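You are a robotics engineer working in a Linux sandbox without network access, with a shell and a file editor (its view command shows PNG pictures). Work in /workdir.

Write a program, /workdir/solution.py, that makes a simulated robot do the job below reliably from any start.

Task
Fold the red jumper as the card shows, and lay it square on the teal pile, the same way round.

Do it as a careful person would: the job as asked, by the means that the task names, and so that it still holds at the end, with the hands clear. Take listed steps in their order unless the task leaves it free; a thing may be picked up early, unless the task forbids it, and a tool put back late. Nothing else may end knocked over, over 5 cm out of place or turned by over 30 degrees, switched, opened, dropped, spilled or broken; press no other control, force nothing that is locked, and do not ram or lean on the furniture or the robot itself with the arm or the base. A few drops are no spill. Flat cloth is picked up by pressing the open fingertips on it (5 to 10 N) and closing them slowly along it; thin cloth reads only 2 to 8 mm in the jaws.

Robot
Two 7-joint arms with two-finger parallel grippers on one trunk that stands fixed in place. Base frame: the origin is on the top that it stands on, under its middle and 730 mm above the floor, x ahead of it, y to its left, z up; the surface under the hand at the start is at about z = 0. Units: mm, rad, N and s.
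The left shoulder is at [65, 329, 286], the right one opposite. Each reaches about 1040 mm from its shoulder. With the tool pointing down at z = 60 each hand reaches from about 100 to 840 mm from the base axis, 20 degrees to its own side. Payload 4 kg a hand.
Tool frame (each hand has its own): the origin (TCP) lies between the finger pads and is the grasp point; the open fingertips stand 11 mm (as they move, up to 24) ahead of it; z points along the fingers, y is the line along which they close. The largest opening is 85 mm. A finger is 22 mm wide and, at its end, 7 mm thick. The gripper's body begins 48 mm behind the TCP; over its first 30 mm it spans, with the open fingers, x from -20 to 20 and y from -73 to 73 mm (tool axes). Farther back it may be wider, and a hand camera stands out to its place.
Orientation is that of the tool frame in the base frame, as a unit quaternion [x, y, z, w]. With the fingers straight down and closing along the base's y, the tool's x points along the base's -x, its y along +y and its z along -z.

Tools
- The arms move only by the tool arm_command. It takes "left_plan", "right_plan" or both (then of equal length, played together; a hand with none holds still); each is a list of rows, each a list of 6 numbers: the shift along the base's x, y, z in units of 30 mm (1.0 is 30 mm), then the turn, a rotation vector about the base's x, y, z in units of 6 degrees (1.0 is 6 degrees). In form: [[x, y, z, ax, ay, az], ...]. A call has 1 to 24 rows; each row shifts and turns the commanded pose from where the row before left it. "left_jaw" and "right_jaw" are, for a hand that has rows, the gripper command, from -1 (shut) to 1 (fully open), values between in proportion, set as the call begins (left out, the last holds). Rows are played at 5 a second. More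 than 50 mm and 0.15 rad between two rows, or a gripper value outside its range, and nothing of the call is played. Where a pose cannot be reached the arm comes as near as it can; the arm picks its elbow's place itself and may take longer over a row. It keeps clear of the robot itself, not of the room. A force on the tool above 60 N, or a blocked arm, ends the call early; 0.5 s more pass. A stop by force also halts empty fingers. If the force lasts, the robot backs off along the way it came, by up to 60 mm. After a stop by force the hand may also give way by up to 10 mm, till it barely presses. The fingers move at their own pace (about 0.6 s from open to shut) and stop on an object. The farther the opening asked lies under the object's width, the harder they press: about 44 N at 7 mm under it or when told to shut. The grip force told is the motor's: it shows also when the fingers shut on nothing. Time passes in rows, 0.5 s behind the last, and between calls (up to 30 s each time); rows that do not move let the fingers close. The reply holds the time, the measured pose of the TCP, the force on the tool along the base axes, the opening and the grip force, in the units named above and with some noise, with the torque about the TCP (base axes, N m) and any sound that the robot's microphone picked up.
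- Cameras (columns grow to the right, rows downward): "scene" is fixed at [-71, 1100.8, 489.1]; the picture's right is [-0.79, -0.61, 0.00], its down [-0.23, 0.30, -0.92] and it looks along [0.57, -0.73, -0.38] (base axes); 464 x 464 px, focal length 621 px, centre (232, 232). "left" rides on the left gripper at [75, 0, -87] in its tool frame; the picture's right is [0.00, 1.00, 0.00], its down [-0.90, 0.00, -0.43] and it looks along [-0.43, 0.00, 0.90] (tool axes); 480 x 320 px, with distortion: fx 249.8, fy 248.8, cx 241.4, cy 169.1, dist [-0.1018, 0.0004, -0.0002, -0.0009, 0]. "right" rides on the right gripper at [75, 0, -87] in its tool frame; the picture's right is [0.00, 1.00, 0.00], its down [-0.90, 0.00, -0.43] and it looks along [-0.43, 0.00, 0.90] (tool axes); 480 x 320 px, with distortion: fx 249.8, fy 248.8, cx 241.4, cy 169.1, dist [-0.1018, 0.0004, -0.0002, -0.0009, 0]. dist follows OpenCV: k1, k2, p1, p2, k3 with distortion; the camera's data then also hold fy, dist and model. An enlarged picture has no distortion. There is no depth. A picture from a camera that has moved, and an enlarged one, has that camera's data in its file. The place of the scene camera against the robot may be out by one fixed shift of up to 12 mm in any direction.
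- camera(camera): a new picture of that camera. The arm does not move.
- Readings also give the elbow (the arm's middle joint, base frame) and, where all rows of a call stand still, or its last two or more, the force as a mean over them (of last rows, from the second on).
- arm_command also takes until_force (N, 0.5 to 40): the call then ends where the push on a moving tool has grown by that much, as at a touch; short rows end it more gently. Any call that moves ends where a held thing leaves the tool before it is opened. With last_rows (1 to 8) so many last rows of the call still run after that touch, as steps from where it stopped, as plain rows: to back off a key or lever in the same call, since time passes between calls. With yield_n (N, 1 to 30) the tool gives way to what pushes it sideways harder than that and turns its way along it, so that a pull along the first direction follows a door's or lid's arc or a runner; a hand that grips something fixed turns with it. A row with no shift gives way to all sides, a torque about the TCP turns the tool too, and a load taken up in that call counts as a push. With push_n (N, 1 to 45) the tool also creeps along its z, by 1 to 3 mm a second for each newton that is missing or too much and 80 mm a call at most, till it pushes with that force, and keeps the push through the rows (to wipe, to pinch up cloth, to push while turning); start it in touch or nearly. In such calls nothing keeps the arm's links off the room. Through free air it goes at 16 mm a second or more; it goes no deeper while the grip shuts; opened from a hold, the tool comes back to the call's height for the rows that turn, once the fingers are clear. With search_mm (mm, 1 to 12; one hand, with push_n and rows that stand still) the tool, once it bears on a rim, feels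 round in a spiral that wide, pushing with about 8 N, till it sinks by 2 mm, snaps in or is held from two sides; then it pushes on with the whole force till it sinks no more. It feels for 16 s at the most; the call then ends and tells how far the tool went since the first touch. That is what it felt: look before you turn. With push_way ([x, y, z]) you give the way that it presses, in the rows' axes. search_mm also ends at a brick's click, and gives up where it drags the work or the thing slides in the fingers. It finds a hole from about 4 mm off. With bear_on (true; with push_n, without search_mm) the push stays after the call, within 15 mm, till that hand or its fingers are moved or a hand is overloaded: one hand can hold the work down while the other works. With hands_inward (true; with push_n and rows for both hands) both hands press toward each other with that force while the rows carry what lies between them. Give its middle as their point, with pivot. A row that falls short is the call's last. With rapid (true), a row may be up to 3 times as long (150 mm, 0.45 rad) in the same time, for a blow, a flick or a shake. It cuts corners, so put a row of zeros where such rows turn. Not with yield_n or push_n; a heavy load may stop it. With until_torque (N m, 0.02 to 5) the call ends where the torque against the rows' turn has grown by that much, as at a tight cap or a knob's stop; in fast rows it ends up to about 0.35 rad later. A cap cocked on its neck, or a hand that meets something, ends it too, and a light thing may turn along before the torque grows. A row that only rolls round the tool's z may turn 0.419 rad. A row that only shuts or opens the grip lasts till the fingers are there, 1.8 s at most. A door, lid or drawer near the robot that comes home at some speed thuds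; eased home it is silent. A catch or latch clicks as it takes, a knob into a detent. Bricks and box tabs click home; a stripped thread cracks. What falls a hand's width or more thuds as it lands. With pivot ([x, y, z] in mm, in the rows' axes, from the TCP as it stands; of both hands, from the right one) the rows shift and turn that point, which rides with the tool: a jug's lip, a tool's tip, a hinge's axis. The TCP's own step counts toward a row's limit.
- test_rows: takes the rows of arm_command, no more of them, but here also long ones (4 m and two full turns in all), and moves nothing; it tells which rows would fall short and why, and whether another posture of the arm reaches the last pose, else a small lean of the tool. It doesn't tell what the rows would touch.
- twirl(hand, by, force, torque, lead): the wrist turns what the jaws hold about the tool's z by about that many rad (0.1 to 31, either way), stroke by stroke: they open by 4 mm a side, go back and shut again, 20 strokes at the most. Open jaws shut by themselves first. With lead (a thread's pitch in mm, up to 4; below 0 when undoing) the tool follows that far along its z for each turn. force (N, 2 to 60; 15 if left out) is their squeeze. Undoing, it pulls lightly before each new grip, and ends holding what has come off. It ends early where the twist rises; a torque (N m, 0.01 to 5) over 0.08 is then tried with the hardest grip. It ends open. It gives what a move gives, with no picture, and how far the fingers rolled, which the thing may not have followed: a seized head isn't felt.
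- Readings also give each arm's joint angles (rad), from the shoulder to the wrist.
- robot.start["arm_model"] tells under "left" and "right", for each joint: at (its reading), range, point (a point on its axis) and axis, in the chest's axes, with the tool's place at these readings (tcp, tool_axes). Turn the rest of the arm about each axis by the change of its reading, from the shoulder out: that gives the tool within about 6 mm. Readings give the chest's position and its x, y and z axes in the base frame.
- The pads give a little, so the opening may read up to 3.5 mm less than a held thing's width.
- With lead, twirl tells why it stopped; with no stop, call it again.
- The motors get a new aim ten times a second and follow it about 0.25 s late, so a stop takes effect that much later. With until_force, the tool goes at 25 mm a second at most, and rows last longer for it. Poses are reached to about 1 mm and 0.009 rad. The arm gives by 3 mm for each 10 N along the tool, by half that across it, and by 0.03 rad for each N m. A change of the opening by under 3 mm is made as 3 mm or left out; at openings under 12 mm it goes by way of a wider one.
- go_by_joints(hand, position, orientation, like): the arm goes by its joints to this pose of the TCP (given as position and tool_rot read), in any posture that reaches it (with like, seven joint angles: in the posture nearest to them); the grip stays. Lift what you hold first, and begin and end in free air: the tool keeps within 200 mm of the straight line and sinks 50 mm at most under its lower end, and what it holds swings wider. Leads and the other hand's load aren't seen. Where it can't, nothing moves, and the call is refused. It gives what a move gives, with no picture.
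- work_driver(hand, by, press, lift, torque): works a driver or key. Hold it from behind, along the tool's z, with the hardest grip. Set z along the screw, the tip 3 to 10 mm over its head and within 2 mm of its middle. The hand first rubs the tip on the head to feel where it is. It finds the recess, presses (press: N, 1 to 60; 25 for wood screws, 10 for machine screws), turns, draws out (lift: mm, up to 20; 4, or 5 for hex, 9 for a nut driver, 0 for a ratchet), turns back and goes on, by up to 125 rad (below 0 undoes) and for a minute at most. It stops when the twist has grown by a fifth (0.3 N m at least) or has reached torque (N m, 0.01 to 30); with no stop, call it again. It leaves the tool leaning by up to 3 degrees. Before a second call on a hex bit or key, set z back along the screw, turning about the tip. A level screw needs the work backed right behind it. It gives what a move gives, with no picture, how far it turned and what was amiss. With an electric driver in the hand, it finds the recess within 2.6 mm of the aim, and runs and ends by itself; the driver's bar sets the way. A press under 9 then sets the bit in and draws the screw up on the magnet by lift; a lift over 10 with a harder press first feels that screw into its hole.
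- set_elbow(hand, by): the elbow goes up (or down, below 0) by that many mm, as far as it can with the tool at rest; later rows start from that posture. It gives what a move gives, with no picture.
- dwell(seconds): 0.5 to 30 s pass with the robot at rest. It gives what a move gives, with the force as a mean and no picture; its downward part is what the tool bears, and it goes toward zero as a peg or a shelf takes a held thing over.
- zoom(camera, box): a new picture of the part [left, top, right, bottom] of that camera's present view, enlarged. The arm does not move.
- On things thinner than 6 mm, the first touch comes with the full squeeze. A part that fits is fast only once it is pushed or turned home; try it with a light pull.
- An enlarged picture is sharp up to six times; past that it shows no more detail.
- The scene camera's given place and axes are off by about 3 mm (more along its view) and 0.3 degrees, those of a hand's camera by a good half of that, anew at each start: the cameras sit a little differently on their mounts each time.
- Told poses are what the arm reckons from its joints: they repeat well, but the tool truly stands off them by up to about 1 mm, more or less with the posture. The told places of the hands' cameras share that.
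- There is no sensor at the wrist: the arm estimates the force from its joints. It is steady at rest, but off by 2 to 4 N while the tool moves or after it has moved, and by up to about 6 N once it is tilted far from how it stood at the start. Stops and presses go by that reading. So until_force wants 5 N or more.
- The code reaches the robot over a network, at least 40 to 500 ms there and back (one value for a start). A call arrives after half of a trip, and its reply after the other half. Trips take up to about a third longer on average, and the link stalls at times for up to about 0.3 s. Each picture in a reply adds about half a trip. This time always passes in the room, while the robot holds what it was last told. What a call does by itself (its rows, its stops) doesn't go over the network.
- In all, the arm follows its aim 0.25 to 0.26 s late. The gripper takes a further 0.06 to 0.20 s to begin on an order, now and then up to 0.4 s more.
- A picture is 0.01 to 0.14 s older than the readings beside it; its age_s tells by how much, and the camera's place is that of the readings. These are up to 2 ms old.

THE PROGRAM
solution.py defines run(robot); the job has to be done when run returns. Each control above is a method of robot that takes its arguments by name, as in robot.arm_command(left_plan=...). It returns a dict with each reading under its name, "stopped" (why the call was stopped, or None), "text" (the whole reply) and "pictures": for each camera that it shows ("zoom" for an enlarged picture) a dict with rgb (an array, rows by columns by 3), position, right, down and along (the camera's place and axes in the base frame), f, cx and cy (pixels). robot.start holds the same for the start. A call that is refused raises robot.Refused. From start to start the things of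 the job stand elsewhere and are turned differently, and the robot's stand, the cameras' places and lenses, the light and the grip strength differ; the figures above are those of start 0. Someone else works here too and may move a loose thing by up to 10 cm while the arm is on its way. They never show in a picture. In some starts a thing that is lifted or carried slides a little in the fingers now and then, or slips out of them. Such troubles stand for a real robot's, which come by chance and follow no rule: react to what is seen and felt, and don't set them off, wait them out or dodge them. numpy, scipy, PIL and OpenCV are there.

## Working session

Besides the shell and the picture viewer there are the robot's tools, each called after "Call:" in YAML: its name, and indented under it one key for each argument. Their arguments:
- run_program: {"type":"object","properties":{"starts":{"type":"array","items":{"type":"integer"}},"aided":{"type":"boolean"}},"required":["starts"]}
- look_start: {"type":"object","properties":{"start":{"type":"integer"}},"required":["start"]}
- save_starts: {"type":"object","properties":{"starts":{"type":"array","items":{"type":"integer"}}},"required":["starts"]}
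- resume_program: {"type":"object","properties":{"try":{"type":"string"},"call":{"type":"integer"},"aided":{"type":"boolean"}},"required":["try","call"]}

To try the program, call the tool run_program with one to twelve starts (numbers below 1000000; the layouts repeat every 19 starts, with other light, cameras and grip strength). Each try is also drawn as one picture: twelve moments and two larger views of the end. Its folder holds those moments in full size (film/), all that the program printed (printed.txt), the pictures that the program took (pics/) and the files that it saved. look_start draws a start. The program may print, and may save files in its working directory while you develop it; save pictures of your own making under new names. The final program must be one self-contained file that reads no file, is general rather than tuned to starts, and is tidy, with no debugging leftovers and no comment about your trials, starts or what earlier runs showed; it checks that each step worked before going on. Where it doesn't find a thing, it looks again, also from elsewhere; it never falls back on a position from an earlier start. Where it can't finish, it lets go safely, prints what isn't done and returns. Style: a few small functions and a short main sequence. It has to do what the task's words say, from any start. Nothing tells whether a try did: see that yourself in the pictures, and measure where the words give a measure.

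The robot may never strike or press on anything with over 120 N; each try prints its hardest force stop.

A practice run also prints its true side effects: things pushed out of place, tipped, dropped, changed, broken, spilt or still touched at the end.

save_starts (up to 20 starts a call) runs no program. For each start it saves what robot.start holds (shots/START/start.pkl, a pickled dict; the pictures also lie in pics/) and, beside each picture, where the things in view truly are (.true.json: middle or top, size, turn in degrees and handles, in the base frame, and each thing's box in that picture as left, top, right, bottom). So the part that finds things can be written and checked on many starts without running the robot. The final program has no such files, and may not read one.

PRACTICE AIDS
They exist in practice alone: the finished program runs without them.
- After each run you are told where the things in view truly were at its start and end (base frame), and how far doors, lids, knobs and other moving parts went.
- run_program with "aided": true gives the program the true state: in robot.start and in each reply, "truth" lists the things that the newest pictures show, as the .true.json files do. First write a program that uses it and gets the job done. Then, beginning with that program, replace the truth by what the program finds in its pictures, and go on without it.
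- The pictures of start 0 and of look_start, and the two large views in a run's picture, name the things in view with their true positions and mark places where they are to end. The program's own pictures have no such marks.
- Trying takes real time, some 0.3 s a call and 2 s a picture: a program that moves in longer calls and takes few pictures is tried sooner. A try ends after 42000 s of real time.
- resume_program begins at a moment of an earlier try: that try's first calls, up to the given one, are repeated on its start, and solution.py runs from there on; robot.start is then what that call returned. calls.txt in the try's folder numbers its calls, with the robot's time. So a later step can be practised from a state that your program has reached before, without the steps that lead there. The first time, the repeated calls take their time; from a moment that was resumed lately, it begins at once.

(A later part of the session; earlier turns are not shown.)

```bash
cd /workdir; ls; cat src/a_motion.py
```

```text
__pycache__
core.py
kin.py
lib.py
lib2.py
my
old
pics
runs
shots
solution.py
src
start0
vis.py
"""Folds the red jumper as the card shows and lays it on the teal pile.

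Lengths are in mm and angles in degrees. A pose is that of the shut fingertips:
x, y, z, the heading of the hand's camera, and how far the tool points off the
vertical along x and y. On the jumper, u runs from the neck to the hem and v to
the robot's left.
"""
import cv2
import numpy as np
from scipy.spatial.transform import Rotation, Slerp

HANDS = ('left', 'right')
SIDE = {'left': 1, 'right': -1}
OTHER = {'left': 'right', 'right': 'left'}

UPPER_ARM, FOREARM, HAND, TIP = 421, 314, 334, 24
CARD_HALF, CARD_HEIGHT, CARD_SLOPE = 210, 265, 0.5
CARD_TO_WALL, SHELF_DEPTH, SHELF_HEIGHT = 211, 250, 608


class Trouble(Exception):
    """A step did not work."""


# ---------------------------------------------------------------- geometry

def unit(angle):
    return np.array([np.cos(np.radians(angle)), np.sin(np.radians(angle))])


def bearing(vector):
    return np.degrees(np.arctan2(vector[1], vector[0]))


def wrap(angle, period=360):
    return (angle + period / 2) % period - period / 2


def length(vectors):
    return np.linalg.norm(vectors, axis=-1, keepdims=True)


class Frame:
    """Axes u, v on the table."""

    def __init__(self, origin, angle):
        self.origin, self.angle = np.array(origin, float), angle
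        self.u, self.v = unit(angle), unit(angle + 90)

    def at(self, u, v):
        return self.origin + u * self.u + v * self.v

    def local(self, points):
        return (points - self.origin) @ np.array([self.u, self.v]).T


def pose(xy, z, heading, lean=(0, 0)):
    return np.array([*xy, z, heading, *lean], float)


def shifted(p, xy=(0, 0), z=0):
    return p + pose(xy, z, 0)


def rotation(p):
    lean = np.stack([p[..., 5], -p[..., 4], 0 * p[..., 4]], -1)
    turn = Rotation.from_rotvec(p[..., 3:4] * [0, 0, 1], degrees=True)
    return Rotation.from_rotvec(lean, degrees=True) * turn * Rotation.from_quat([1, 0, 0, 0])


def shoulder(hand):
    return np.array([60, 330 * SIDE[hand], 286.0])


def elbow_at(hand, wrist, swing):
    """Where the elbow is when it is swung outward by that angle from its highest place."""
    reach = length(wrist - shoulder(hand))
    along = (wrist - shoulder(hand)) / reach
    out = np.cross([0, 0, 1], along)
    out /= length(out)
    foot = (UPPER_ARM ** 2 - FOREARM ** 2 + reach ** 2) / (2 * reach)
    radius = np.sqrt(np.maximum(UPPER_ARM ** 2 - foot ** 2, 1))
    up, aside = unit(swing)
    return shoulder(hand) + foot * along + radius * (up * np.cross(along, out) + aside * SIDE[hand] * out)


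def joint_angles(hand, p, swing):
    wrist = p[:3] - rotation(p).apply([0, 0, HAND])
    elbow = elbow_at(hand, wrist, swing)
    upper = elbow - shoulder(hand)
    ahead = np.sign(upper[:2] @ (wrist - shoulder(hand))[:2])
    j1, j2 = np.radians(bearing(ahead * upper)), ahead * np.arccos(upper[2] / UPPER_ARM)
    link = Rotation.from_euler('ZY', [j1, j2])
    fore = link.inv().apply(wrist - elbow)
    j3, j4 = np.radians(bearing(fore)), np.arccos(fore[2] / length(fore)[0])
    link = link * Rotation.from_euler('ZY', [j3, j4])
    j5, j6, j7 = (link.inv() * rotation(p)).as_euler('ZYZ')
    k = SIDE[hand]
    return np.array([-k * j1, j2, k * j3, j4, k * j5, j6, k * wrap(j7 - np.pi, 2 * np.pi)])


# ---------------------------------------------------------------- moving

class Arms:
    """Moves the hands along paths and keeps wrists and elbows clear of the room."""

    def __init__(self, robot):
        self.robot, self.state = robot, robot.start
        self.card = None
        self.heading = {}
        for hand in HANDS:
            azimuth = bearing(np.array(self.state[hand + '_position']) - shoulder(hand))
            self.heading[hand] = azimuth - SIDE[hand] * np.degrees(self.state[hand + '_joint angles'][6])

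    @property
    def wall(self):
        return self.card[0] + CARD_TO_WALL

    def pose(self, hand):
        tool = Rotation.from_quat(self.state[hand + '_tool_rot'])
        axis = tool.apply([0, 0, 1])
        lean = unit(bearing(axis)) * np.degrees(np.arccos(np.clip(-axis[2], -1, 1)))
        upright = Rotation.from_rotvec([-lean[1], lean[0], 0], degrees=True) * tool
        heading = self.heading[hand] + wrap(bearing(upright.apply([1, 0, 0])) - self.heading[hand])
        return np.array([*(self.state[hand + '_position'] + TIP * axis), heading, *lean])

    def width(self, hand):
        return self.state[hand + '_width']

    def wrist_push(self, hand, tips, wrist, other_wrist):
        """The shift that takes the wrist into reach and away from all that it could meet."""
        reach = length(wrist - shoulder(hand))
        push = (wrist - shoulder(hand)) / reach * (np.clip(reach, 262, 722) - reach)
        x, y, z = wrist.T
        push[:, 0] -= np.maximum(x - (self.wall - 66), 0)
        push[:, 0] -= np.maximum(np.minimum(x - (self.wall - SHELF_DEPTH - 70), 3 * (z - (SHELF_HEIGHT - 68))), 0)
        before_card = self.card[0] + CARD_SLOPE * np.minimum(z, CARD_HEIGHT) - x
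        depth = np.min([85 - before_card, 2 * (CARD_HEIGHT + 70 - z), 2 * (CARD_HALF + 70 - abs(y - self.card[1]))], 0)
        push[:, 0] -= np.maximum(depth, 0)
        for part, room in ((0.4, 135), (1, 175)):
            off = (tips + part * (wrist - tips) - shoulder(OTHER[hand])) * [1, 1, 0]
            push[:, :1] += np.maximum(room - length(off), 0) / part
        off = wrist - other_wrist
        return push + off / length(off) * np.maximum(175 - length(off), 0) / 2

    def eased(self, paths):
        """The tool's turns along the paths, leant no more than the wrists need."""
        count = len(next(iter(paths.values())))
        both = {h: paths.get(h, np.tile(self.pose(h), (count, 1))) for h in HANDS}
        wanted = {h: -rotation(both[h]).apply([0, 0, 1]) for h in HANDS}
        wrist = {h: both[h][:, :3] + HAND * wanted[h] for h in HANDS}
        for _ in range(150):
            for h, path in paths.items():
                tips = path[1:, :3]
                back = wrist[h][1:] + 0.6 * self.wrist_push(h, tips, wrist[h][1:], wrist[OTHER[h]][1:]) - tips
                wrist[h][1:] = tips + HAND * back / length(back)
        turns = {}
        for h, path in paths.items():
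            back = (wrist[h] - path[:, :3]) / HAND
            least = np.c_[np.cross(wanted[h], back), 1 + (wanted[h] * back).sum(1)]
            turns[h] = Rotation.from_quat(least) * rotation(path)
        return turns

    def swing(self, hand):
        p = self.pose(hand)
        wrist = p[:3] - rotation(p).apply([0, 0, HAND])
        return min(range(-90, 91, 2), key=lambda a: length(elbow_at(hand, wrist, a) - self.state[hand + '_elbow']))

    def rows(self, goals, step, turn):
        """Places and turns of the tool, one for each row, through the goals."""
        knots = len(next(iter(goals.values())))
        fine = np.linspace(0, knots, 24 * knots + 1)
        paths = {h: np.array([np.interp(fine, range(knots + 1), c) for c in np.vstack([self.pose(h), g]).T]).T
                 for h, g in goals.items()}
        turns = self.eased(paths)
        places = {h: paths[h][:, :3] - turns[h].apply([0, 0, TIP]) for h in paths}
        cost = [length(np.diff(places[h], axis=0))[:, 0] / step for h in paths]
        cost += [np.degrees((turns[h][1:] * turns[h][:-1].inv()).magnitude()) / turn for h in paths]
        clock = np.r_[0, np.cumsum(np.max(cost, 0) + 1e-6)]
        stops = clock[::24]
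        ticks = np.concatenate([[0]] + [np.linspace(a, b, int(np.ceil(b - a)) + 1)[1:] for a, b in zip(stops, stops[1:])])
        return {h: (np.array([np.interp(ticks, clock, c) for c in places[h].T]).T,
                    Slerp(clock, turns[h])(np.minimum(ticks, clock[-1]))) for h in paths}

    def move(self, goals, jaw=None, step=48, turn=8):
        """Takes each hand in goals through its pose or list of poses, both in step."""
        goals = {h: np.reshape(g, (-1, 6)) for h, g in goals.items()}
        rows = self.rows(goals, step, turn)
        count = len(next(iter(rows.values()))[0]) - 1
        size = -(-count // -(-count // 24))
        for first in range(0, count, size):
            call, last = {}, min(first + size, count)
            for h, (places, turns) in rows.items():
                spins = (turns[first + 1:last + 1] * turns[first:last].inv()).as_rotvec(degrees=True)
                call[h + '_plan'] = np.c_[np.diff(places[first:last + 1], axis=0) / 30, spins / 6].tolist()
                if jaw is not None:
                    call[h + '_jaw'] = jaw / 42.5 - 1
            self.state = self.robot.arm_command(**call)
            for h, (places, turns) in rows.items():
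                for aim in turns[first + 1:last + 1].apply([1, 0, 0]):
                    self.heading[h] += wrap(bearing(aim) - self.heading[h])
            miss = max(length(places[last] - self.state[h + '_position'])[0] for h, (places, _) in rows.items())
            if miss > 30:
                raise Trouble(f"a move ended {miss:.0f} mm short ({self.state['stopped'] or 'out of reach'})")

    def hold(self, hands, jaw):
        self.move({h: self.pose(h) for h in hands}, jaw)

    def unwind(self, hand, swing=8):
        """Brings a free arm into its plain posture, elbow up."""
        p = self.pose(hand)
        like = joint_angles(hand, p, swing)
        if abs(like - self.state[hand + '_joint angles']).max() > 0.45:
            self.state = self.robot.go_by_joints(hand=hand, position=self.state[hand + '_position'],
                                                 orientation=self.state[hand + '_tool_rot'], like=like.tolist())

    def picture(self, camera):
        return self.robot.camera(camera=camera)['pictures'][camera]
```

```bash
cd /workdir; cat src/b_vision.py src/z_dev.py src/x_air.py
```

```text
# ---------------------------------------------------------------- seeing

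GRID = np.stack(np.meshgrid(np.arange(0, 780, 2.0), np.arange(-640, 900, 2.0), indexing='ij'), -1)


def project(picture, points):
    off = points - np.array(picture['position'])
    depth = np.maximum(off @ picture['along'], 1e-3)
    x, y = off @ picture['right'] / depth, off @ picture['down'] / depth
    k1, k2, p1, p2, k3 = picture.get('dist', np.zeros(5))
    r = np.minimum(x * x + y * y, 2.5)
    gain = 1 + r * (k1 + r * (k2 + r * k3))
    x, y = x * gain + 2 * p1 * x * y + p2 * (r + 2 * x * x), y * gain + p1 * (r + 2 * y * y) + 2 * p2 * x * y
    return picture['cx'] + picture['f'] * x, picture['cy'] + picture.get('fy', picture['f']) * y


def redness(picture):
    """Above zero on red cloth and below it on teal, whatever the light."""
    rgb = cv2.GaussianBlur(picture['rgb'].astype(np.float32), (0, 0), 0.7)
    rgb *= 150 / np.percentile(rgb[:190].reshape(-1, 3), 60, axis=0)
    return (rgb[..., 0] - rgb[..., 1]) / (rgb.sum(-1) + 25)


def sample(picture, image, xy, z):
    """The image's values at a grid of places; 0 where they are out of view."""
    points = np.dstack([xy, np.broadcast_to(z, xy.shape[:2])])
    column, row = (a.astype(np.float32) for a in project(picture, points))
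    return cv2.remap(image, column, row, cv2.INTER_LINEAR)


def largest_patch(mask, gap=3):
    """The table points of the largest connected part of a mask on GRID."""
    mask = cv2.morphologyEx(mask.astype(np.uint8), cv2.MORPH_CLOSE, np.ones((gap, gap), np.uint8))
    count, labels, stats, _ = cv2.connectedComponentsWithStats(mask)
    return GRID[labels == 1 + np.argmax(stats[1:, 4])] if count > 1 else np.empty((0, 2))


def find_card(pictures):
    """The middle of the card's foot, from its four red figures, and how well they fit."""
    feet = GRID[120::2, 320::2]
    figures = [(y, z) for y in (-108, -92, 92, 108) for z in (93, 113, 180, 215)]
    blanks = [(y, z) for y in (-160, -45, 0, 45, 160) for z in (103, 160)] + [(y, z) for y in (-100, 100) for z in (60, 143)]
    score = 0
    for picture in pictures:
        red = np.clip(redness(picture) / 0.12, 0, 1).astype(np.float32)
        for spots, sign in ((figures, 1), (blanks, -1)):
            score += sign * np.mean([sample(picture, red, feet + [CARD_SLOPE * z, y], z) for y, z in spots], 0)
    score = cv2.GaussianBlur(score, (0, 0), 1.5)
    return feet[np.unravel_index(np.argmax(score), score.shape)], score.max()


# ================================================================ dev
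import os, time, builtins, traceback
START=int(os.getcwd().split('start')[-1].split('_')[0]) if 'start' in os.getcwd() else int(os.environ.get('START',17))
_log=open('log.txt','a') if 'start' in os.getcwd() else None
_t0=time.time()
np.set_printoptions(suppress=True,precision=1,linewidth=200)
def say(*a): builtins.print(*a,file=_log,flush=True)
def log(arms,tag,q=False):
    r=arms.state
    say(f"[{tag}] t={r['time_s']} real={time.time()-_t0:.0f}",*[f"{h[0]}:{arms.pose(h).round().astype(int).tolist()} F{np.round(r[h+'_wrist_force']).astype(int).tolist()} w{r[h+'_width']} sw{arms.swing(h)}" for h in HANDS])
    if q:
        for h in HANDS: say('     ',h,r[h+'_joint angles'],r[h+'_elbow'])
def truth(r,name='red jumper'):
    for t in r.get('truth',[]):
        if t['name']==name: return t
class Spy:
    def __init__(s,robot): s.r=robot; s.start=robot.start; s.Refused=robot.Refused; s.known={}; s.n=0
    def __getattr__(s,name):
        def call(**kw):
            r=getattr(s.r,name)(**kw)
            for t in r.get('truth',[]): s.known[t['name']]=t
            bad=[f'{k}: {v}' for k,v in r.items() if 'out of reach' in k]
            if r.get('stopped') or bad: say('   TROUBLE',name,r.get('stopped'),bad,[(r[h+'_position'],r[h+'_joint angles'],r[h+'_elbow']) for h in HANDS])
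            return r
        return call
def show_truth(arms):
    t=arms.robot.known.get('red jumper')
    if t: say('    truth',*[f"{k}={np.array(t[k]).astype(int).tolist()}" for k in ('centre','own_corners','neck','top_z') if k in t])
def look(arms,x,y,z=380):
    ways={}
    for h,k in SIDE.items():
        p=arms.pose(h); hd=k*min(90,135+k*bearing([x-80,y-200*k]))
        ways[h]=[shifted(p,z=max(110-p[2],0)),pose((np.clip(p[0],x-120,x),y+k*max(k*(p[1]-y),130)),max(p[2],170),hd),pose((x,y+130*k),z,hd,(0,6*k))]
    arms.move(ways,jaw=40)
    for h in HANDS: arms.unwind(h)
    return [arms.picture(h) for h in HANDS]
def run(robot):
    arms=Arms(Spy(robot))
    try: air(arms)
    except Exception: say(traceback.format_exc())
def air(arms):
    scene=arms.state['pictures']['scene']; arms.card,fit=find_card([scene]); red=redness(scene)
    heap=largest_patch((sample(scene,red,GRID,45)>0.17)&(GRID[...,0]<arms.card[0]+170)&(GRID[...,1]<arms.card[1]-200)).mean(0)
    pile=largest_patch(sample(scene,red,GRID,40)<-0.08,9).mean(0); say('card',arms.card,'heap',heap,'pile',pile); log(arms,'start',1)
    ways={}
    for h in HANDS:
        p=arms.pose(h); ways[h]=pose((min(p[0],arms.wall-330),p[1]),200,p[3])
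    arms.move(ways,jaw=40); log(arms,'back',1)
    for h in HANDS: arms.unwind(h)
    log(arms,'unwound',1)
    x=min(380,arms.wall-300)
    arms.move({'left':pose(pile+[38,-50],300,90,(20,12)),'right':pose((x,min(heap[1]-130,pile[1]-330)),260,-60)}); log(arms,'pile',1)
    arms.unwind('left'); arms.picture('left')
    look(arms,heap[0],heap[1],300); log(arms,'heap',1)
    yc=min(40,arms.card[1]-435)
    look(arms,x,yc); log(arms,'look',1)
    if arms.wall<670:
        arms.move({h:pose((x,yc+110*k),110,45*k) for h,k in SIDE.items()}); log(arms,'low',1)
        for h in HANDS: arms.state=arms.robot.set_elbow(hand=h,by=-150); log(arms,'elbow',1)
        for xx in (150,x,x+70,x+140,arms.wall-75,x,150,x):
            arms.move({h:pose((xx,yc+110*k),110,45*k) for h,k in SIDE.items()}); log(arms,'x',1)
        arms.move({h:pose((x+60,yc+330*k),110,45*k) for h,k in SIDE.items()}); log(arms,'wide',1)
        arms.move({h:pose((x,yc+130*k),200,90*k) for h,k in SIDE.items()}); log(arms,'in',1)
        for h in HANDS: arms.unwind(h)
    t=arms.robot.known.get('folded teal jumper'); say('teal',t); say('card',arms.robot.known.get('folding card'))
    T=Frame(t['centre'][:2],t['yaw']+90) if t else Frame(pile,0)
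    side={'left':-12,'right':10}
    def carry(way): arms.move({h:[pose(Frame(o,a).at(0,65*k),z,a+90,side[h]*unit(a+90)+r*unit(a)) for o,z,a,r in way] for h,k in SIDE.items()},step=35,turn=6)
    arms.move({h:pose((x-60,yc+140*k),170,90) for h,k in SIDE.items()})
    carry([((x-60,yc),110,0,0)]); log(arms,'pinch',1)
    carry([((x,yc),250,0,0),((max(x-40,250),(yc+T.origin[1])/2),260,T.angle/2,0),(T.at(-20,0),260,T.angle,0),(T.at(-88,0),230,T.angle,0)]); log(arms,'over',1); arms.picture('scene')
    carry([(T.at(-88+f*140,0),72+g*120,T.angle,-30*min(1.3*f,1)) for f,g in ((0.03,1),(0.3,0.83),(0.62,0.55),(0.88,0.24),(1,0))]); log(arms,'placed',1); arms.picture('scene')
    carry([(T.at(80,0),78,T.angle,-30),(T.at(80,0),160,T.angle,-10)]); log(arms,'up',1)
```

```bash
cd /workdir; cat old/exp15.py; cat lib2.py
```

```text
import sys; sys.path.insert(0,'/workdir')
from lib2 import *
def flip_way(F,k,p0,S,target,h0,turn):
    r=k*(p0[1]-S[1]); R=np.linalg.norm(p0-S); out=[at(F.w(p0[0]-4,S[1]+k*c*r),s*r,h0+turn*f) for c,s,f in ((0.88,0.3,0.05),(0.58,0.7,0.25),(0,0.9,0.5))]
    d0=np.array([p0[0]-S[0],0,r]); d1=np.r_[target-S,0]; e=unit(F.a+ang(d1))
    for f in (0.35,0.7):
        d=d0*(1-f)+d1*f; d*=0.93*R/np.linalg.norm(d); out.append(at(F.w(*(S+d[:2])),d[2]+8,h0+turn*(0.5+0.5*f),-15*f*e))
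    return out+[at(F.w(*target),18,h0+turn,-20*e)]
def run(robot):
    b=Arms(robot); t=b.truth(); V=((START-17)//19)%12; yc=-60
    method,sweep=[('P',0),('S6',1),('S6',0),('P',1),('S6',1),('P',0),('S6',0),('S6',1),('P',0),('P',1),('S6',1),('S6',0)][V]
    zd=[185,205,225][V%3]; gv=V%4; zw=[7,12][V>5]; print('variant',method,'sw',sweep*zw,'zd',zd,'carry',gv)
    oc=np.array(t['own_corners']); c=np.array(t['centre'])
    b.move(**{h:P(350,b.pose(h)[1],220,b.pose(h)[3]) for h in HANDS})
    b.joints('right',P(380,-100,200,0)); b.joints('left',P(380,300,200,-60))
    G={}
    for h,q in zip(HANDS,oc[:2]):
        d=(q-c)[:2]; d/=np.linalg.norm(d); G[h]=grip(q[:2]-12*d,0,ang(d)-(180 if h=='left' else 0),30,z=1)
    pinch(b,G,30)
    H={'left':70,'right':110}
    def both(*way,hd=H,**kw):
        b.move(**{h:[P(x,yc+s*SIDE[h],z,hd[h],lx,0) for x,s,z,lx in way] for h in HANDS},**kw)
    b.move(left=[G['left']+P(-20,0,100),P(400,330,200,0),P(330,yc+335,330,90)],right=[G['right']+P(-30,-30,100),P(400,-100,200,40),P(330,yc-335,330,90)]); b.log('up'); b.logq()
    s0=312; both((125,s0,315,-28)); b.hold(HANDS,3); b.pic('scene'); b.truth()
    both((150,s0,zd,-25),(250,s0,zd-15,-8),(415,s0+4,35,0),(432,s0+4,14,0)); b.log('laid'); b.logq()
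    release(b,HANDS,50)
    if sweep:
        b.move(**{h:b.pose(h)+P(0,0,50) for h in HANDS})
        def stroke(*way,**kw): b.move(**{h:[at(np.array([432,yc+(s0+4)*SIDE[h]])+d*unit(68*SIDE[h]),z,H[h]) for d,z in way] for h in HANDS},**kw)
        stroke((-75,60),(-75,zw),jaw=16); stroke((75,zw),(85,50),step=25); b.log('swept')
    pts=halves(look(b,'look1',yc,340),yc); mid=np.median(pts[:,1]); pts=pts[abs(pts[:,1]-mid)<180]
    hem={h:pts[np.argmax(pts@[-1,0.6*SIDE[h]])] for h in HANDS}; crease=edge(pts,0,1,mid-90,mid+90); print('hem',hem,'crease',crease)
    G={h:grip(hem[h]+[10,-16*SIDE[h]],0,90*SIDE[h],36,z=1) for h in HANDS}
    pinch(b,G,36)
    s=np.linalg.norm(G['left'][:2]-G['right'][:2])/2; x0=(G['left'][0]+G['right'][0])/2; r=np.clip(crease-x0,185,200); x1=min(crease+r+5,640); yc=(G['left'][1]+G['right'][1])/2
    both((x0+0.3*r,s,0.5*r,0),(crease,s,0.87*r,0),(crease+0.65*r,s,0.6*r,0),(x1,s,10,-10),hd={'left':90,'right':-90}); b.log('flipped')
    release(b,HANDS,30); b.move(**{h:b.pose(h)+P(22,0,6,0,10) for h in HANDS})
    pics=look(b,'look2',yc,420); pts=halves(pics,yc); F=fit_body(pts,Frame((250,yc),0)); q=F.loc(pts); print('frame',F.o,F.a,widths(q,(30,55,100,200,260,340)))
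    for h,p in zip(HANDS,pics):
        cuff,al,L=sleeve_end(q,SIDE[h],np.array([96,148*SIDE[h]]),165); print('cuff',h,cuff,al,L); close_up(b,h,p,[*F.w(*(cuff-30*unit(al))),8],70)
    end=355; ln=87; a=26; W=36
    def let_go(dirs):
        release(b,list(dirs),26)
        b.move(**{h:[b.pose(h)+P(*(22*d),10),b.pose(h)+P(*(28*d),90)] for h,d in dirs.items()})
    def sleeve(k,line,beyond,v1):
        own,other=('left','right') if k>0 else ('right','left'); S=np.array([42,line*k])
        cuff,al,L=sleeve_end(q,k,S+[54,0],beyond); ca=24; p0=cuff-ca*unit(al); R=np.linalg.norm(p0-S)
        h0=F.a+al-90*k; g=grip(F.w(*(cuff-(ca-W/2)*unit(al))),F.a+al+180,h0,W,6)
        v1=max(v1,2*line-k*p0[1]+8); al1=-k*np.degrees(np.arcsin((line-v1)/R)); target=S+(R-3)*unit(al1); print('cuff',own,cuff,al,L,'R',R,'target',target)
        b.move(**{own:P(g[0],g[1],130,g[3]),other:P(370,yc-k*330,220,-45*k)})
        down(b,{own:g},W); shut(b,{own:g},{own:-unit(F.a+al)*W/2}); b.move(**{own:flip_way(F,k,p0,S,target,h0,180*k-al+al1)},step=35); b.log('sleeve'); let_go({own:unit(F.a+al1)})
        b.move(**{own:P(470,yc+k*130,170,45*k)})
    if method=='P':
        for k in (1,-1): sleeve(k,148,165,-42)
        q=F.loc(halves(look(b,'lookP',yc,420),yc,z=8)); print('edges',widths(q,(30,55,100,160,220,280,end-15)))
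    for k in (1,-1):
        own,other=('left','right') if k>0 else ('right','left'); inward=F.a-90*k; v=unit(inward); G={}; way={}
        for h,u,z in ((own,62,18),(other,end-17,12)):
            e=np.clip(k*runs(q,u-8,u+8)[int(k<0)],115,140) if h==other else np.clip(k*runs(q,u-8,u+8)[int(k<0)],135,165) if method=='P' else 152
            side=(-4 if h==own else 0)*unit(F.a); G[h]=grip(F.w(u,k*(e-a+W/2)),inward,F.a,W,6,side); r=max(e-a-ln,5); print('side',k,h,e)
            way[h]=arc(F.w(u,k*(e-a)),F.w(u,k*(ln-r)),z+5*(method=='P' and h==own),r+10,F.a,F.a,G[h][4:],-25*v+side)
        b.move(**{own:P(G[own][0]+20,G[own][1],170,*G[own][3:]),other:P(520,yc-k*130,170,F.a)})
        b.move(**{other:P(G[other][0],G[other][1],100,*G[other][3:])})
        down(b,G,W); shut(b,G,{h:v*W/2 for h in G}); b.move(**way,step=30); b.log('folded'); let_go({h:v for h in HANDS})
        b.move(**{other:P(500,yc-k*160,170,0),own:P(330,yc+k*140,170,0)})
        q=F.loc(halves(look(b,'side',yc,420),yc,z=8)); print('edges',widths(q,(30,55,100,160,220,280,end-15)))
        if method=='S6':
            sleeve(k,22,112,-50 if sweep else -25)
            q=F.loc(halves(look(b,'lookT',yc,420),yc,z=8)); print('edges',widths(q,(30,55,100,160,220,280,end-15)))
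    close_up(b,'scene',b.pic('scene'),[*F.w(180,0),10],90)
    a2,land,zs=[(30,12,68),(30,12,78),(38,18,68),(38,18,78)][gv]
    mid0=runs(q,45,65).mean(); mid=runs(q,end-20,end-8).mean(); top=q[abs(q[:,1]-mid0)<60,0].min(); G={}; way={}
    for h in HANDS:
        k=SIDE[h]; v=mid+62*k; end=edge(q,0,1,v-10,v+10); side=-10*k*unit(F.a+90)
        G[h]=grip(F.w(end-a+W/2,v),F.a+180,F.a+90*k,W,6,side); u1=top+land+a
        way[h]=arc(F.w(end-a,v),F.w(u1,mid0+62*k),26,(end-a-u1)*0.43,G[h][3],G[h][3],G[h][4:],22*unit(F.a)+side,8)
    b.move(**{h:P(420,yc+130*SIDE[h],160,90*SIDE[h]) for h in HANDS})
    pinch(b,G,W,shift=unit(F.a+180)*W/2)
    b.move(**way,step=35); b.log('hem')
    release(b,HANDS,28)
    b.move(**{h:b.pose(h)+P(*(-25*unit(F.a)),8) for h in HANDS})
    q=F.loc(halves(look(b,'hemmed',yc,380),yc,z=14)); print('package',widths(q,(40,80,120,160)))
    close_up(b,'scene',b.pic('scene'),[*F.w(95,0),10],60)
    a=a2; W=a+10; s=64; top=q[:,0].min(); end=edge(q,0,1,-40,40); mid=runs(q,top+45,top+70).mean()
    G={}; side={'left':-8,'right':20}; u0={}
    for h in HANDS:
        v=mid+s*SIDE[h]; u0[h]=edge(q,0,-1,v-10,v+10)+a
        G[h]=grip(F.w(u0[h]-W/2,v),F.a,F.a+90,W,3,side[h]*unit(F.a+90),z=-1)
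    b.move(left=P(350,yc+150,170,90),right=P(380,yc-150,170,0,0,10))
    b.move(right=P(G['right'][0],G['right'][1]-30,130,*G['right'][3:]))
    down(b,G,W); shut(b,G,{h:unit(F.a)*(W/2-5) for h in G}); close_up(b,'scene',b.pic('scene'),[*F.w(60,0),20],60)
    u=np.mean(list(u0.values())); L=end-u+5; T=Frame((329,684),-25)
    def carry(way,**kw): b.move(**{h:[held(Frame(o,A).w(0,(s+1)*SIDE[h]),z,A,90,side[h],r) for o,z,A,r in way] for h in HANDS},step=35,turn=6,**kw)
    carry([(F.w(u+du,mid),z,F.a,0) for du,z in ((15,60),(60,125),(95,175),(100,250))]); b.log('lifted'); b.truth()
    t0=-88; t1=L-(end-top)/2+3; print('L',L,'t1',t1)
    carry([((340,350),260,F.a/2+T.a/2,0),(T.w(0,-60),265,T.a,0),(T.w(t0,0),L+85,T.a,0)]); b.log('over'); sc=b.pic('scene'); close_up(b,'scene',sc,[*T.w(-60,0),150],130)
    carry([(T.w(t0+f*(t1-t0),0),zs+2+g*(L+55-zs),T.a,-32*min(1.3*f,1)) for f,g in ((0.03,1),(0.3,0.83),(0.62,0.55),(0.88,0.24),(1,0))]); b.log('placed'); b.truth(); close_up(b,'left',b.pic('left'),[*T.w(t1,40),70],150)
    release(b,HANDS,32)
    d=unit(T.a); b.move(**{h:[b.pose(h)+P(*((a+10)*d),6),b.pose(h)+P(*((a+10)*d),80,0,*(15*d))] for h in HANDS},step=20)
    b.move(right=P(380,330,200,70,0,30),left=P(320,740,220,90))
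    b.move(left=P(329,650,330,90,0,11),right=P(380,100,200,60,0,20),step=35); b.log('end'); b.pic('left'); b.truth()
    close_up(b,'scene',sc,[329,684,60],110)
"""Poses are those of the shut fingertips: x, y, z, heading, lean x, lean y."""
from lib import *
import lib
TIP=24.; HAND=334.
def axis(p):
    n=np.radians(np.hypot(p[4],p[5])); s=np.sinc(n/np.pi)*np.pi/180
    return np.array([p[4]*s,p[5]*s,-np.cos(n)])
def wrist(p): return p[:3]-HAND*axis(p)
def shoulder(h): return np.array([60,330*SIDE[h],286.])
def at(xy,z,heading,lean=(0,0)): return P(xy[0],xy[1],z,heading,*lean)
class Arms(Bot):
    wall=745.
    last={}
    def pose(s,h):
        p=Bot.pose(s,h); p[:3]+=TIP*axis(p)
        if h in s.last: p[3]=s.last[h]+wrap(p[3]-s.last[h])
        return p
    def ease(s,h,p,far=715):
        p=p.copy(); out=unit(azimuth(h,p))
        for _ in range(400):
            w=wrist(p); d=np.linalg.norm(w-shoulder(h))
            if h=='right' and w[0]<min(235,60+w[1]): p[4]-=0.5
            elif d>far: p[4:]+=0.5*out
            elif d<262: p[4:]-=0.5*out
            elif w[2]>545 and w[0]>s.wall-250-70: p[4]+=0.5
            else: break
        return p
    def rows(s,goals,step,turn,far):
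        ways={h:np.vstack([s.pose(h),g]) for h,g in goals.items()}
        n=len(next(iter(ways.values()))); t=np.linspace(0,n-1,(n-1)*24+1)
        dense={}
        for h,w in ways.items():
            d=np.array([np.interp(t,range(n),c) for c in w.T]).T
            d[1:]=[s.ease(h,p,far) for p in d[1:]]
            d[:,:3]-=TIP*np.array([axis(p) for p in d]); dense[h]=d
            assert np.isfinite(d).all(),'bad pose'; d[:,0]=np.minimum(d[:,0],s.wall-62)
        cost=np.max([np.maximum(np.linalg.norm(np.diff(d[:,:3],axis=0),axis=1)/step,np.linalg.norm(np.diff(d[:,3:],axis=0),axis=1)/turn) for d in dense.values()],axis=0)
        c=np.r_[0,np.cumsum(cost+1e-6)]; knots=c[::24]
        ticks=np.r_[0,np.concatenate([np.linspace(a,b,int(np.ceil(b-a))+1)[1:] for a,b in zip(knots,knots[1:])])]
        return {h:np.array([np.interp(ticks,c,x) for x in d.T]).T for h,d in dense.items()}
    def move(s,left=None,right=None,step=48,turn=8,jaw=None,far=715,**kw):
        goals={h:np.array(w,float).reshape(-1,6) for h,w in (('left',left),('right',right)) if w is not None}
        pts=s.rows(goals,step,turn,far); N=len(next(iter(pts.values())))-1; parts=-(-N//24); size=-(-N//parts)
        for i in range(0,N,size):
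            a={}
            for h,p in pts.items():
                p=p[i:i+size+1]; R=[rot_of(x) for x in p]
                a[h+'_plan']=[[*map(float,(v[:3]-u[:3])/30),*map(float,(B*A.inv()).as_rotvec(degrees=True)/6)] for u,v,A,B in zip(p,p[1:],R,R[1:])]
                j=jaw.get(h) if isinstance(jaw,dict) else jaw
                if j is not None: a[h+'_jaw']=float(j)/42.5-1
            s.s=s.r.arm_command(**a,**kw)
            for h,p in pts.items(): s.last[h]=p[min(i+size,N),3]
            short=[f'{k}: {v}' for k,v in s.s.items() if 'out of reach' in k]
            miss=max(np.linalg.norm(s.pos(h)-p[min(i+size,N),:3]) for h,p in pts.items())
            if s.s['stopped'] or short or miss>15:
                print('   TROUBLE',s.s['stopped'],short,'miss',round(miss)); s.log('trouble'); s.logq()
                if miss>40: print(s.s['text']); raise RuntimeError('move failed')
        return s.s
    def joints(s,h,p):
        p=p.copy(); w=wrist(p)-shoulder(h); k=SIDE[h]; az=np.arctan2(w[1],w[0]); d=np.linalg.norm(w)
        j2=np.pi/2-np.arcsin(w[2]/d)-np.arccos((421**2+d*d-314**2)/(2*421*d)); j4=np.arccos((d*d-421**2-314**2)/(2*421*314))
        s.last[h]=p[3]; like=[-k*az,j2,0,j4,0,np.pi-j2-j4,k*(az-np.radians(p[3]))]
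        s.s=s.r.go_by_joints(hand=h,position=[float(x) for x in p[:3]-TIP*axis(p)],orientation=[float(x) for x in rot_of(p).as_quat()],like=[float(x) for x in like])
    def tidy(s):
        for h in HANDS:
            q=s.s[h+'_joint angles']
            if abs(q[2])>0.45:
                s.joints(h,s.pose(h)); print('    tidy',h,q,'->',s.s[h+'_joint angles'])
def halves(pics,yc=0,z=6):
    """red silhouette, each half of the table from the camera above it"""
    m=np.where(GY>yc,warp(pics[0],redness(pics[0]),z),warp(pics[1],redness(pics[1]),z))>0.17
    m=cv2.morphologyEx(m.astype(np.uint8),cv2.MORPH_CLOSE,np.ones((3,3),np.uint8))
    n,lab,st,_=cv2.connectedComponentsWithStats(m); m=lab==1+np.argmax(st[1:,4])
    return np.c_[GX[m],GY[m]]
def grip(xy,inward,heading,W,tilt=0,side=(0,0),z=0.):
    lean=tilt*unit(inward)+np.array(side)
    p=at(xy,z+(W/2+7)*np.sin(np.radians(abs(tilt)))+11*np.sin(np.radians(np.hypot(*side))),heading,lean)
    p[:3]+=(TIP-tip(W))*axis(p); return p
def arc(src,dst,z1,rise,h0,h1,lean0,lean1,n=6):
    out=[]
    for f in np.linspace(0,1,n+1)[1:]:
        c=(1-np.cos(np.pi*f))/2
        out.append(at(src+(dst-src)*c,z1*c+rise*np.sin(np.pi*f),h0+(h1-h0)*f,np.array(lean0)*(1-c)+np.array(lean1)*c))
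    return out
def body_frame(pts,F):
    for _ in range(2):
        q=F.loc(pts); a,c=edge(q,0,1,-95,-35),edge(q,0,1,35,95); u=(a+c)/2
        low=(edge(q,1,1,u-30,u-8)+edge(q,1,-1,u-30,u-8))/2; high=(edge(q,1,1,u-120,u-90)+edge(q,1,-1,u-120,u-90))/2
        turn=0.5*np.degrees(np.arctan2(a-c,130))+0.5*np.degrees(np.arctan2(low-high,86))
        hem=F.w(u,low); F=Frame(hem-355*unit(F.a+turn),F.a+turn)
    return F
def look(b,tag,yc=0,x=390):
    W={}
    for h in HANDS:
        p=b.pose(h); k=SIDE[h]; up=p.copy(); up[2]=max(p[2],100)
        W[h]=[up,P(np.clip(p[0],300,420),yc+k*max(k*(p[1]-yc),130),max(p[2],170),90*k),P(x,yc+130*k,380,90*k,0,6*k)]
    b.move(**W,jaw=40); b.log(tag); b.tidy()
    pics=[b.pic('left'), b.pic('right')]; b.truth(); return pics
def down(b,G,W):
    b.move(**{h:[P(G[h][0],G[h][1],min(b.pose(h)[2],150),*G[h][3:]),G[h]+P(0,0,50)] for h in G},jaw=W)
    b.move(**G,step=25,far=732); b.log('down')
def pinch(b,G,W=40,shift=None):
    down(b,G,W)
    if shift is None: b.hold(list(G),1,jaw=0)
    else: b.move(**{h:[G[h]+P(*shift,0),G[h]+P(*shift,1)] for h in G},jaw=0,step=12,far=732)
    b.log('shut'); b.truth()
def release(b,hands,W=30):
    b.hold(hands,1,jaw=W); b.log('open')
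def widths(q,us): return ' '.join(f'{u}:{edge(q,1,1,u-8,u+8):.0f}/{edge(q,1,-1,u-8,u+8):.0f}' for u in us)+f' ends {q[:,0].min():.0f} {q[:,0].max():.0f}'

def runs(q,u0,u1,v=0):
    """left and right limits of the unbroken stretch of cloth round v, over u0..u1"""
    out=[]
    for a in np.arange(u0,u1,4):
        x=np.sort(q[(q[:,0]>=a)&(q[:,0]<a+4),1])
        if len(x)<5: continue
        parts=np.split(x,np.where(np.diff(x)>4)[0]+1); p=min(parts,key=lambda p:abs(p-v).min()); out.append((p[-1]+0.7,p[0]-0.7))
    return np.median(out,axis=0)
def held(xy,z,a,heading,side=0,roll=0):
    """tips at xy,z; the tool points by side toward +v of a frame turned by a, then all is rolled so that it points by roll toward +u"""
    R=Rot.from_euler('z',a,degrees=True)*Rot.from_euler('y',-roll,degrees=True)*rot_of(P(0,0,0,heading,0,side))
    t=R.apply([0,0,1]); n=np.hypot(t[0],t[1]); lean=t[:2]/max(n,1e-9)*np.degrees(np.arctan2(n,-t[2]))
    x=(Rot.from_rotvec([lean[1],-lean[0],0],degrees=True).inv()*R).apply([1,0,0])
    return at(xy,z,a+heading+wrap(ang(x)-a-heading),lean)

def shut(b,G,shift):
    b.move(**{h:[G[h]+P(*shift[h],0),G[h]+P(*shift[h],1)] for h in G},jaw=0,step=12,far=732); b.log('shut')
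def close_up(b,cam,pic,xyz,half):
    u,v=project(pic,xyz); H,W=pic['rgb'].shape[:2]; hv=half*H/W
    u=np.clip(u,half,W-half); v=np.clip(v,hv,H-hv); return b.zoom(cam,[u-half,v-hv,u+half,v+hv])
def sleeve_end(q,k,root,beyond):
    """middle of the sleeve's end, its direction and its length from root"""
    z=q[k*q[:,1]>beyond]; d=np.linalg.norm(z-root,axis=1); far=z[d>d.max()-45]; e=unit(ang(far.mean(0)-root))
    t=(far-root)@e; L=np.percentile(t,97); tipp=far[t>L-22].mean(0); e=unit(ang(tipp-root))
    return root+L*e,ang(e),L
def fit_body(pts,F):
    """frame of the spread jumper from its hem and side edges"""
    for _ in range(3):
        q=F.loc(pts); u=edge(q,0,1,-70,70); us=u-np.array([150,120,90,60,30.]); mids=[runs(q,a-8,a+8).mean() for a in us]
        slope,v=np.polyfit(us-u,mids,1); turn=0.6*np.degrees(np.arctan(slope))+0.4*np.degrees(np.arctan2(edge(q,0,1,v-95,v-35)-edge(q,0,1,v+35,v+95),130))
        F=Frame(F.w(u,v)-355*unit(F.a+turn),F.a+turn)
    return F
```

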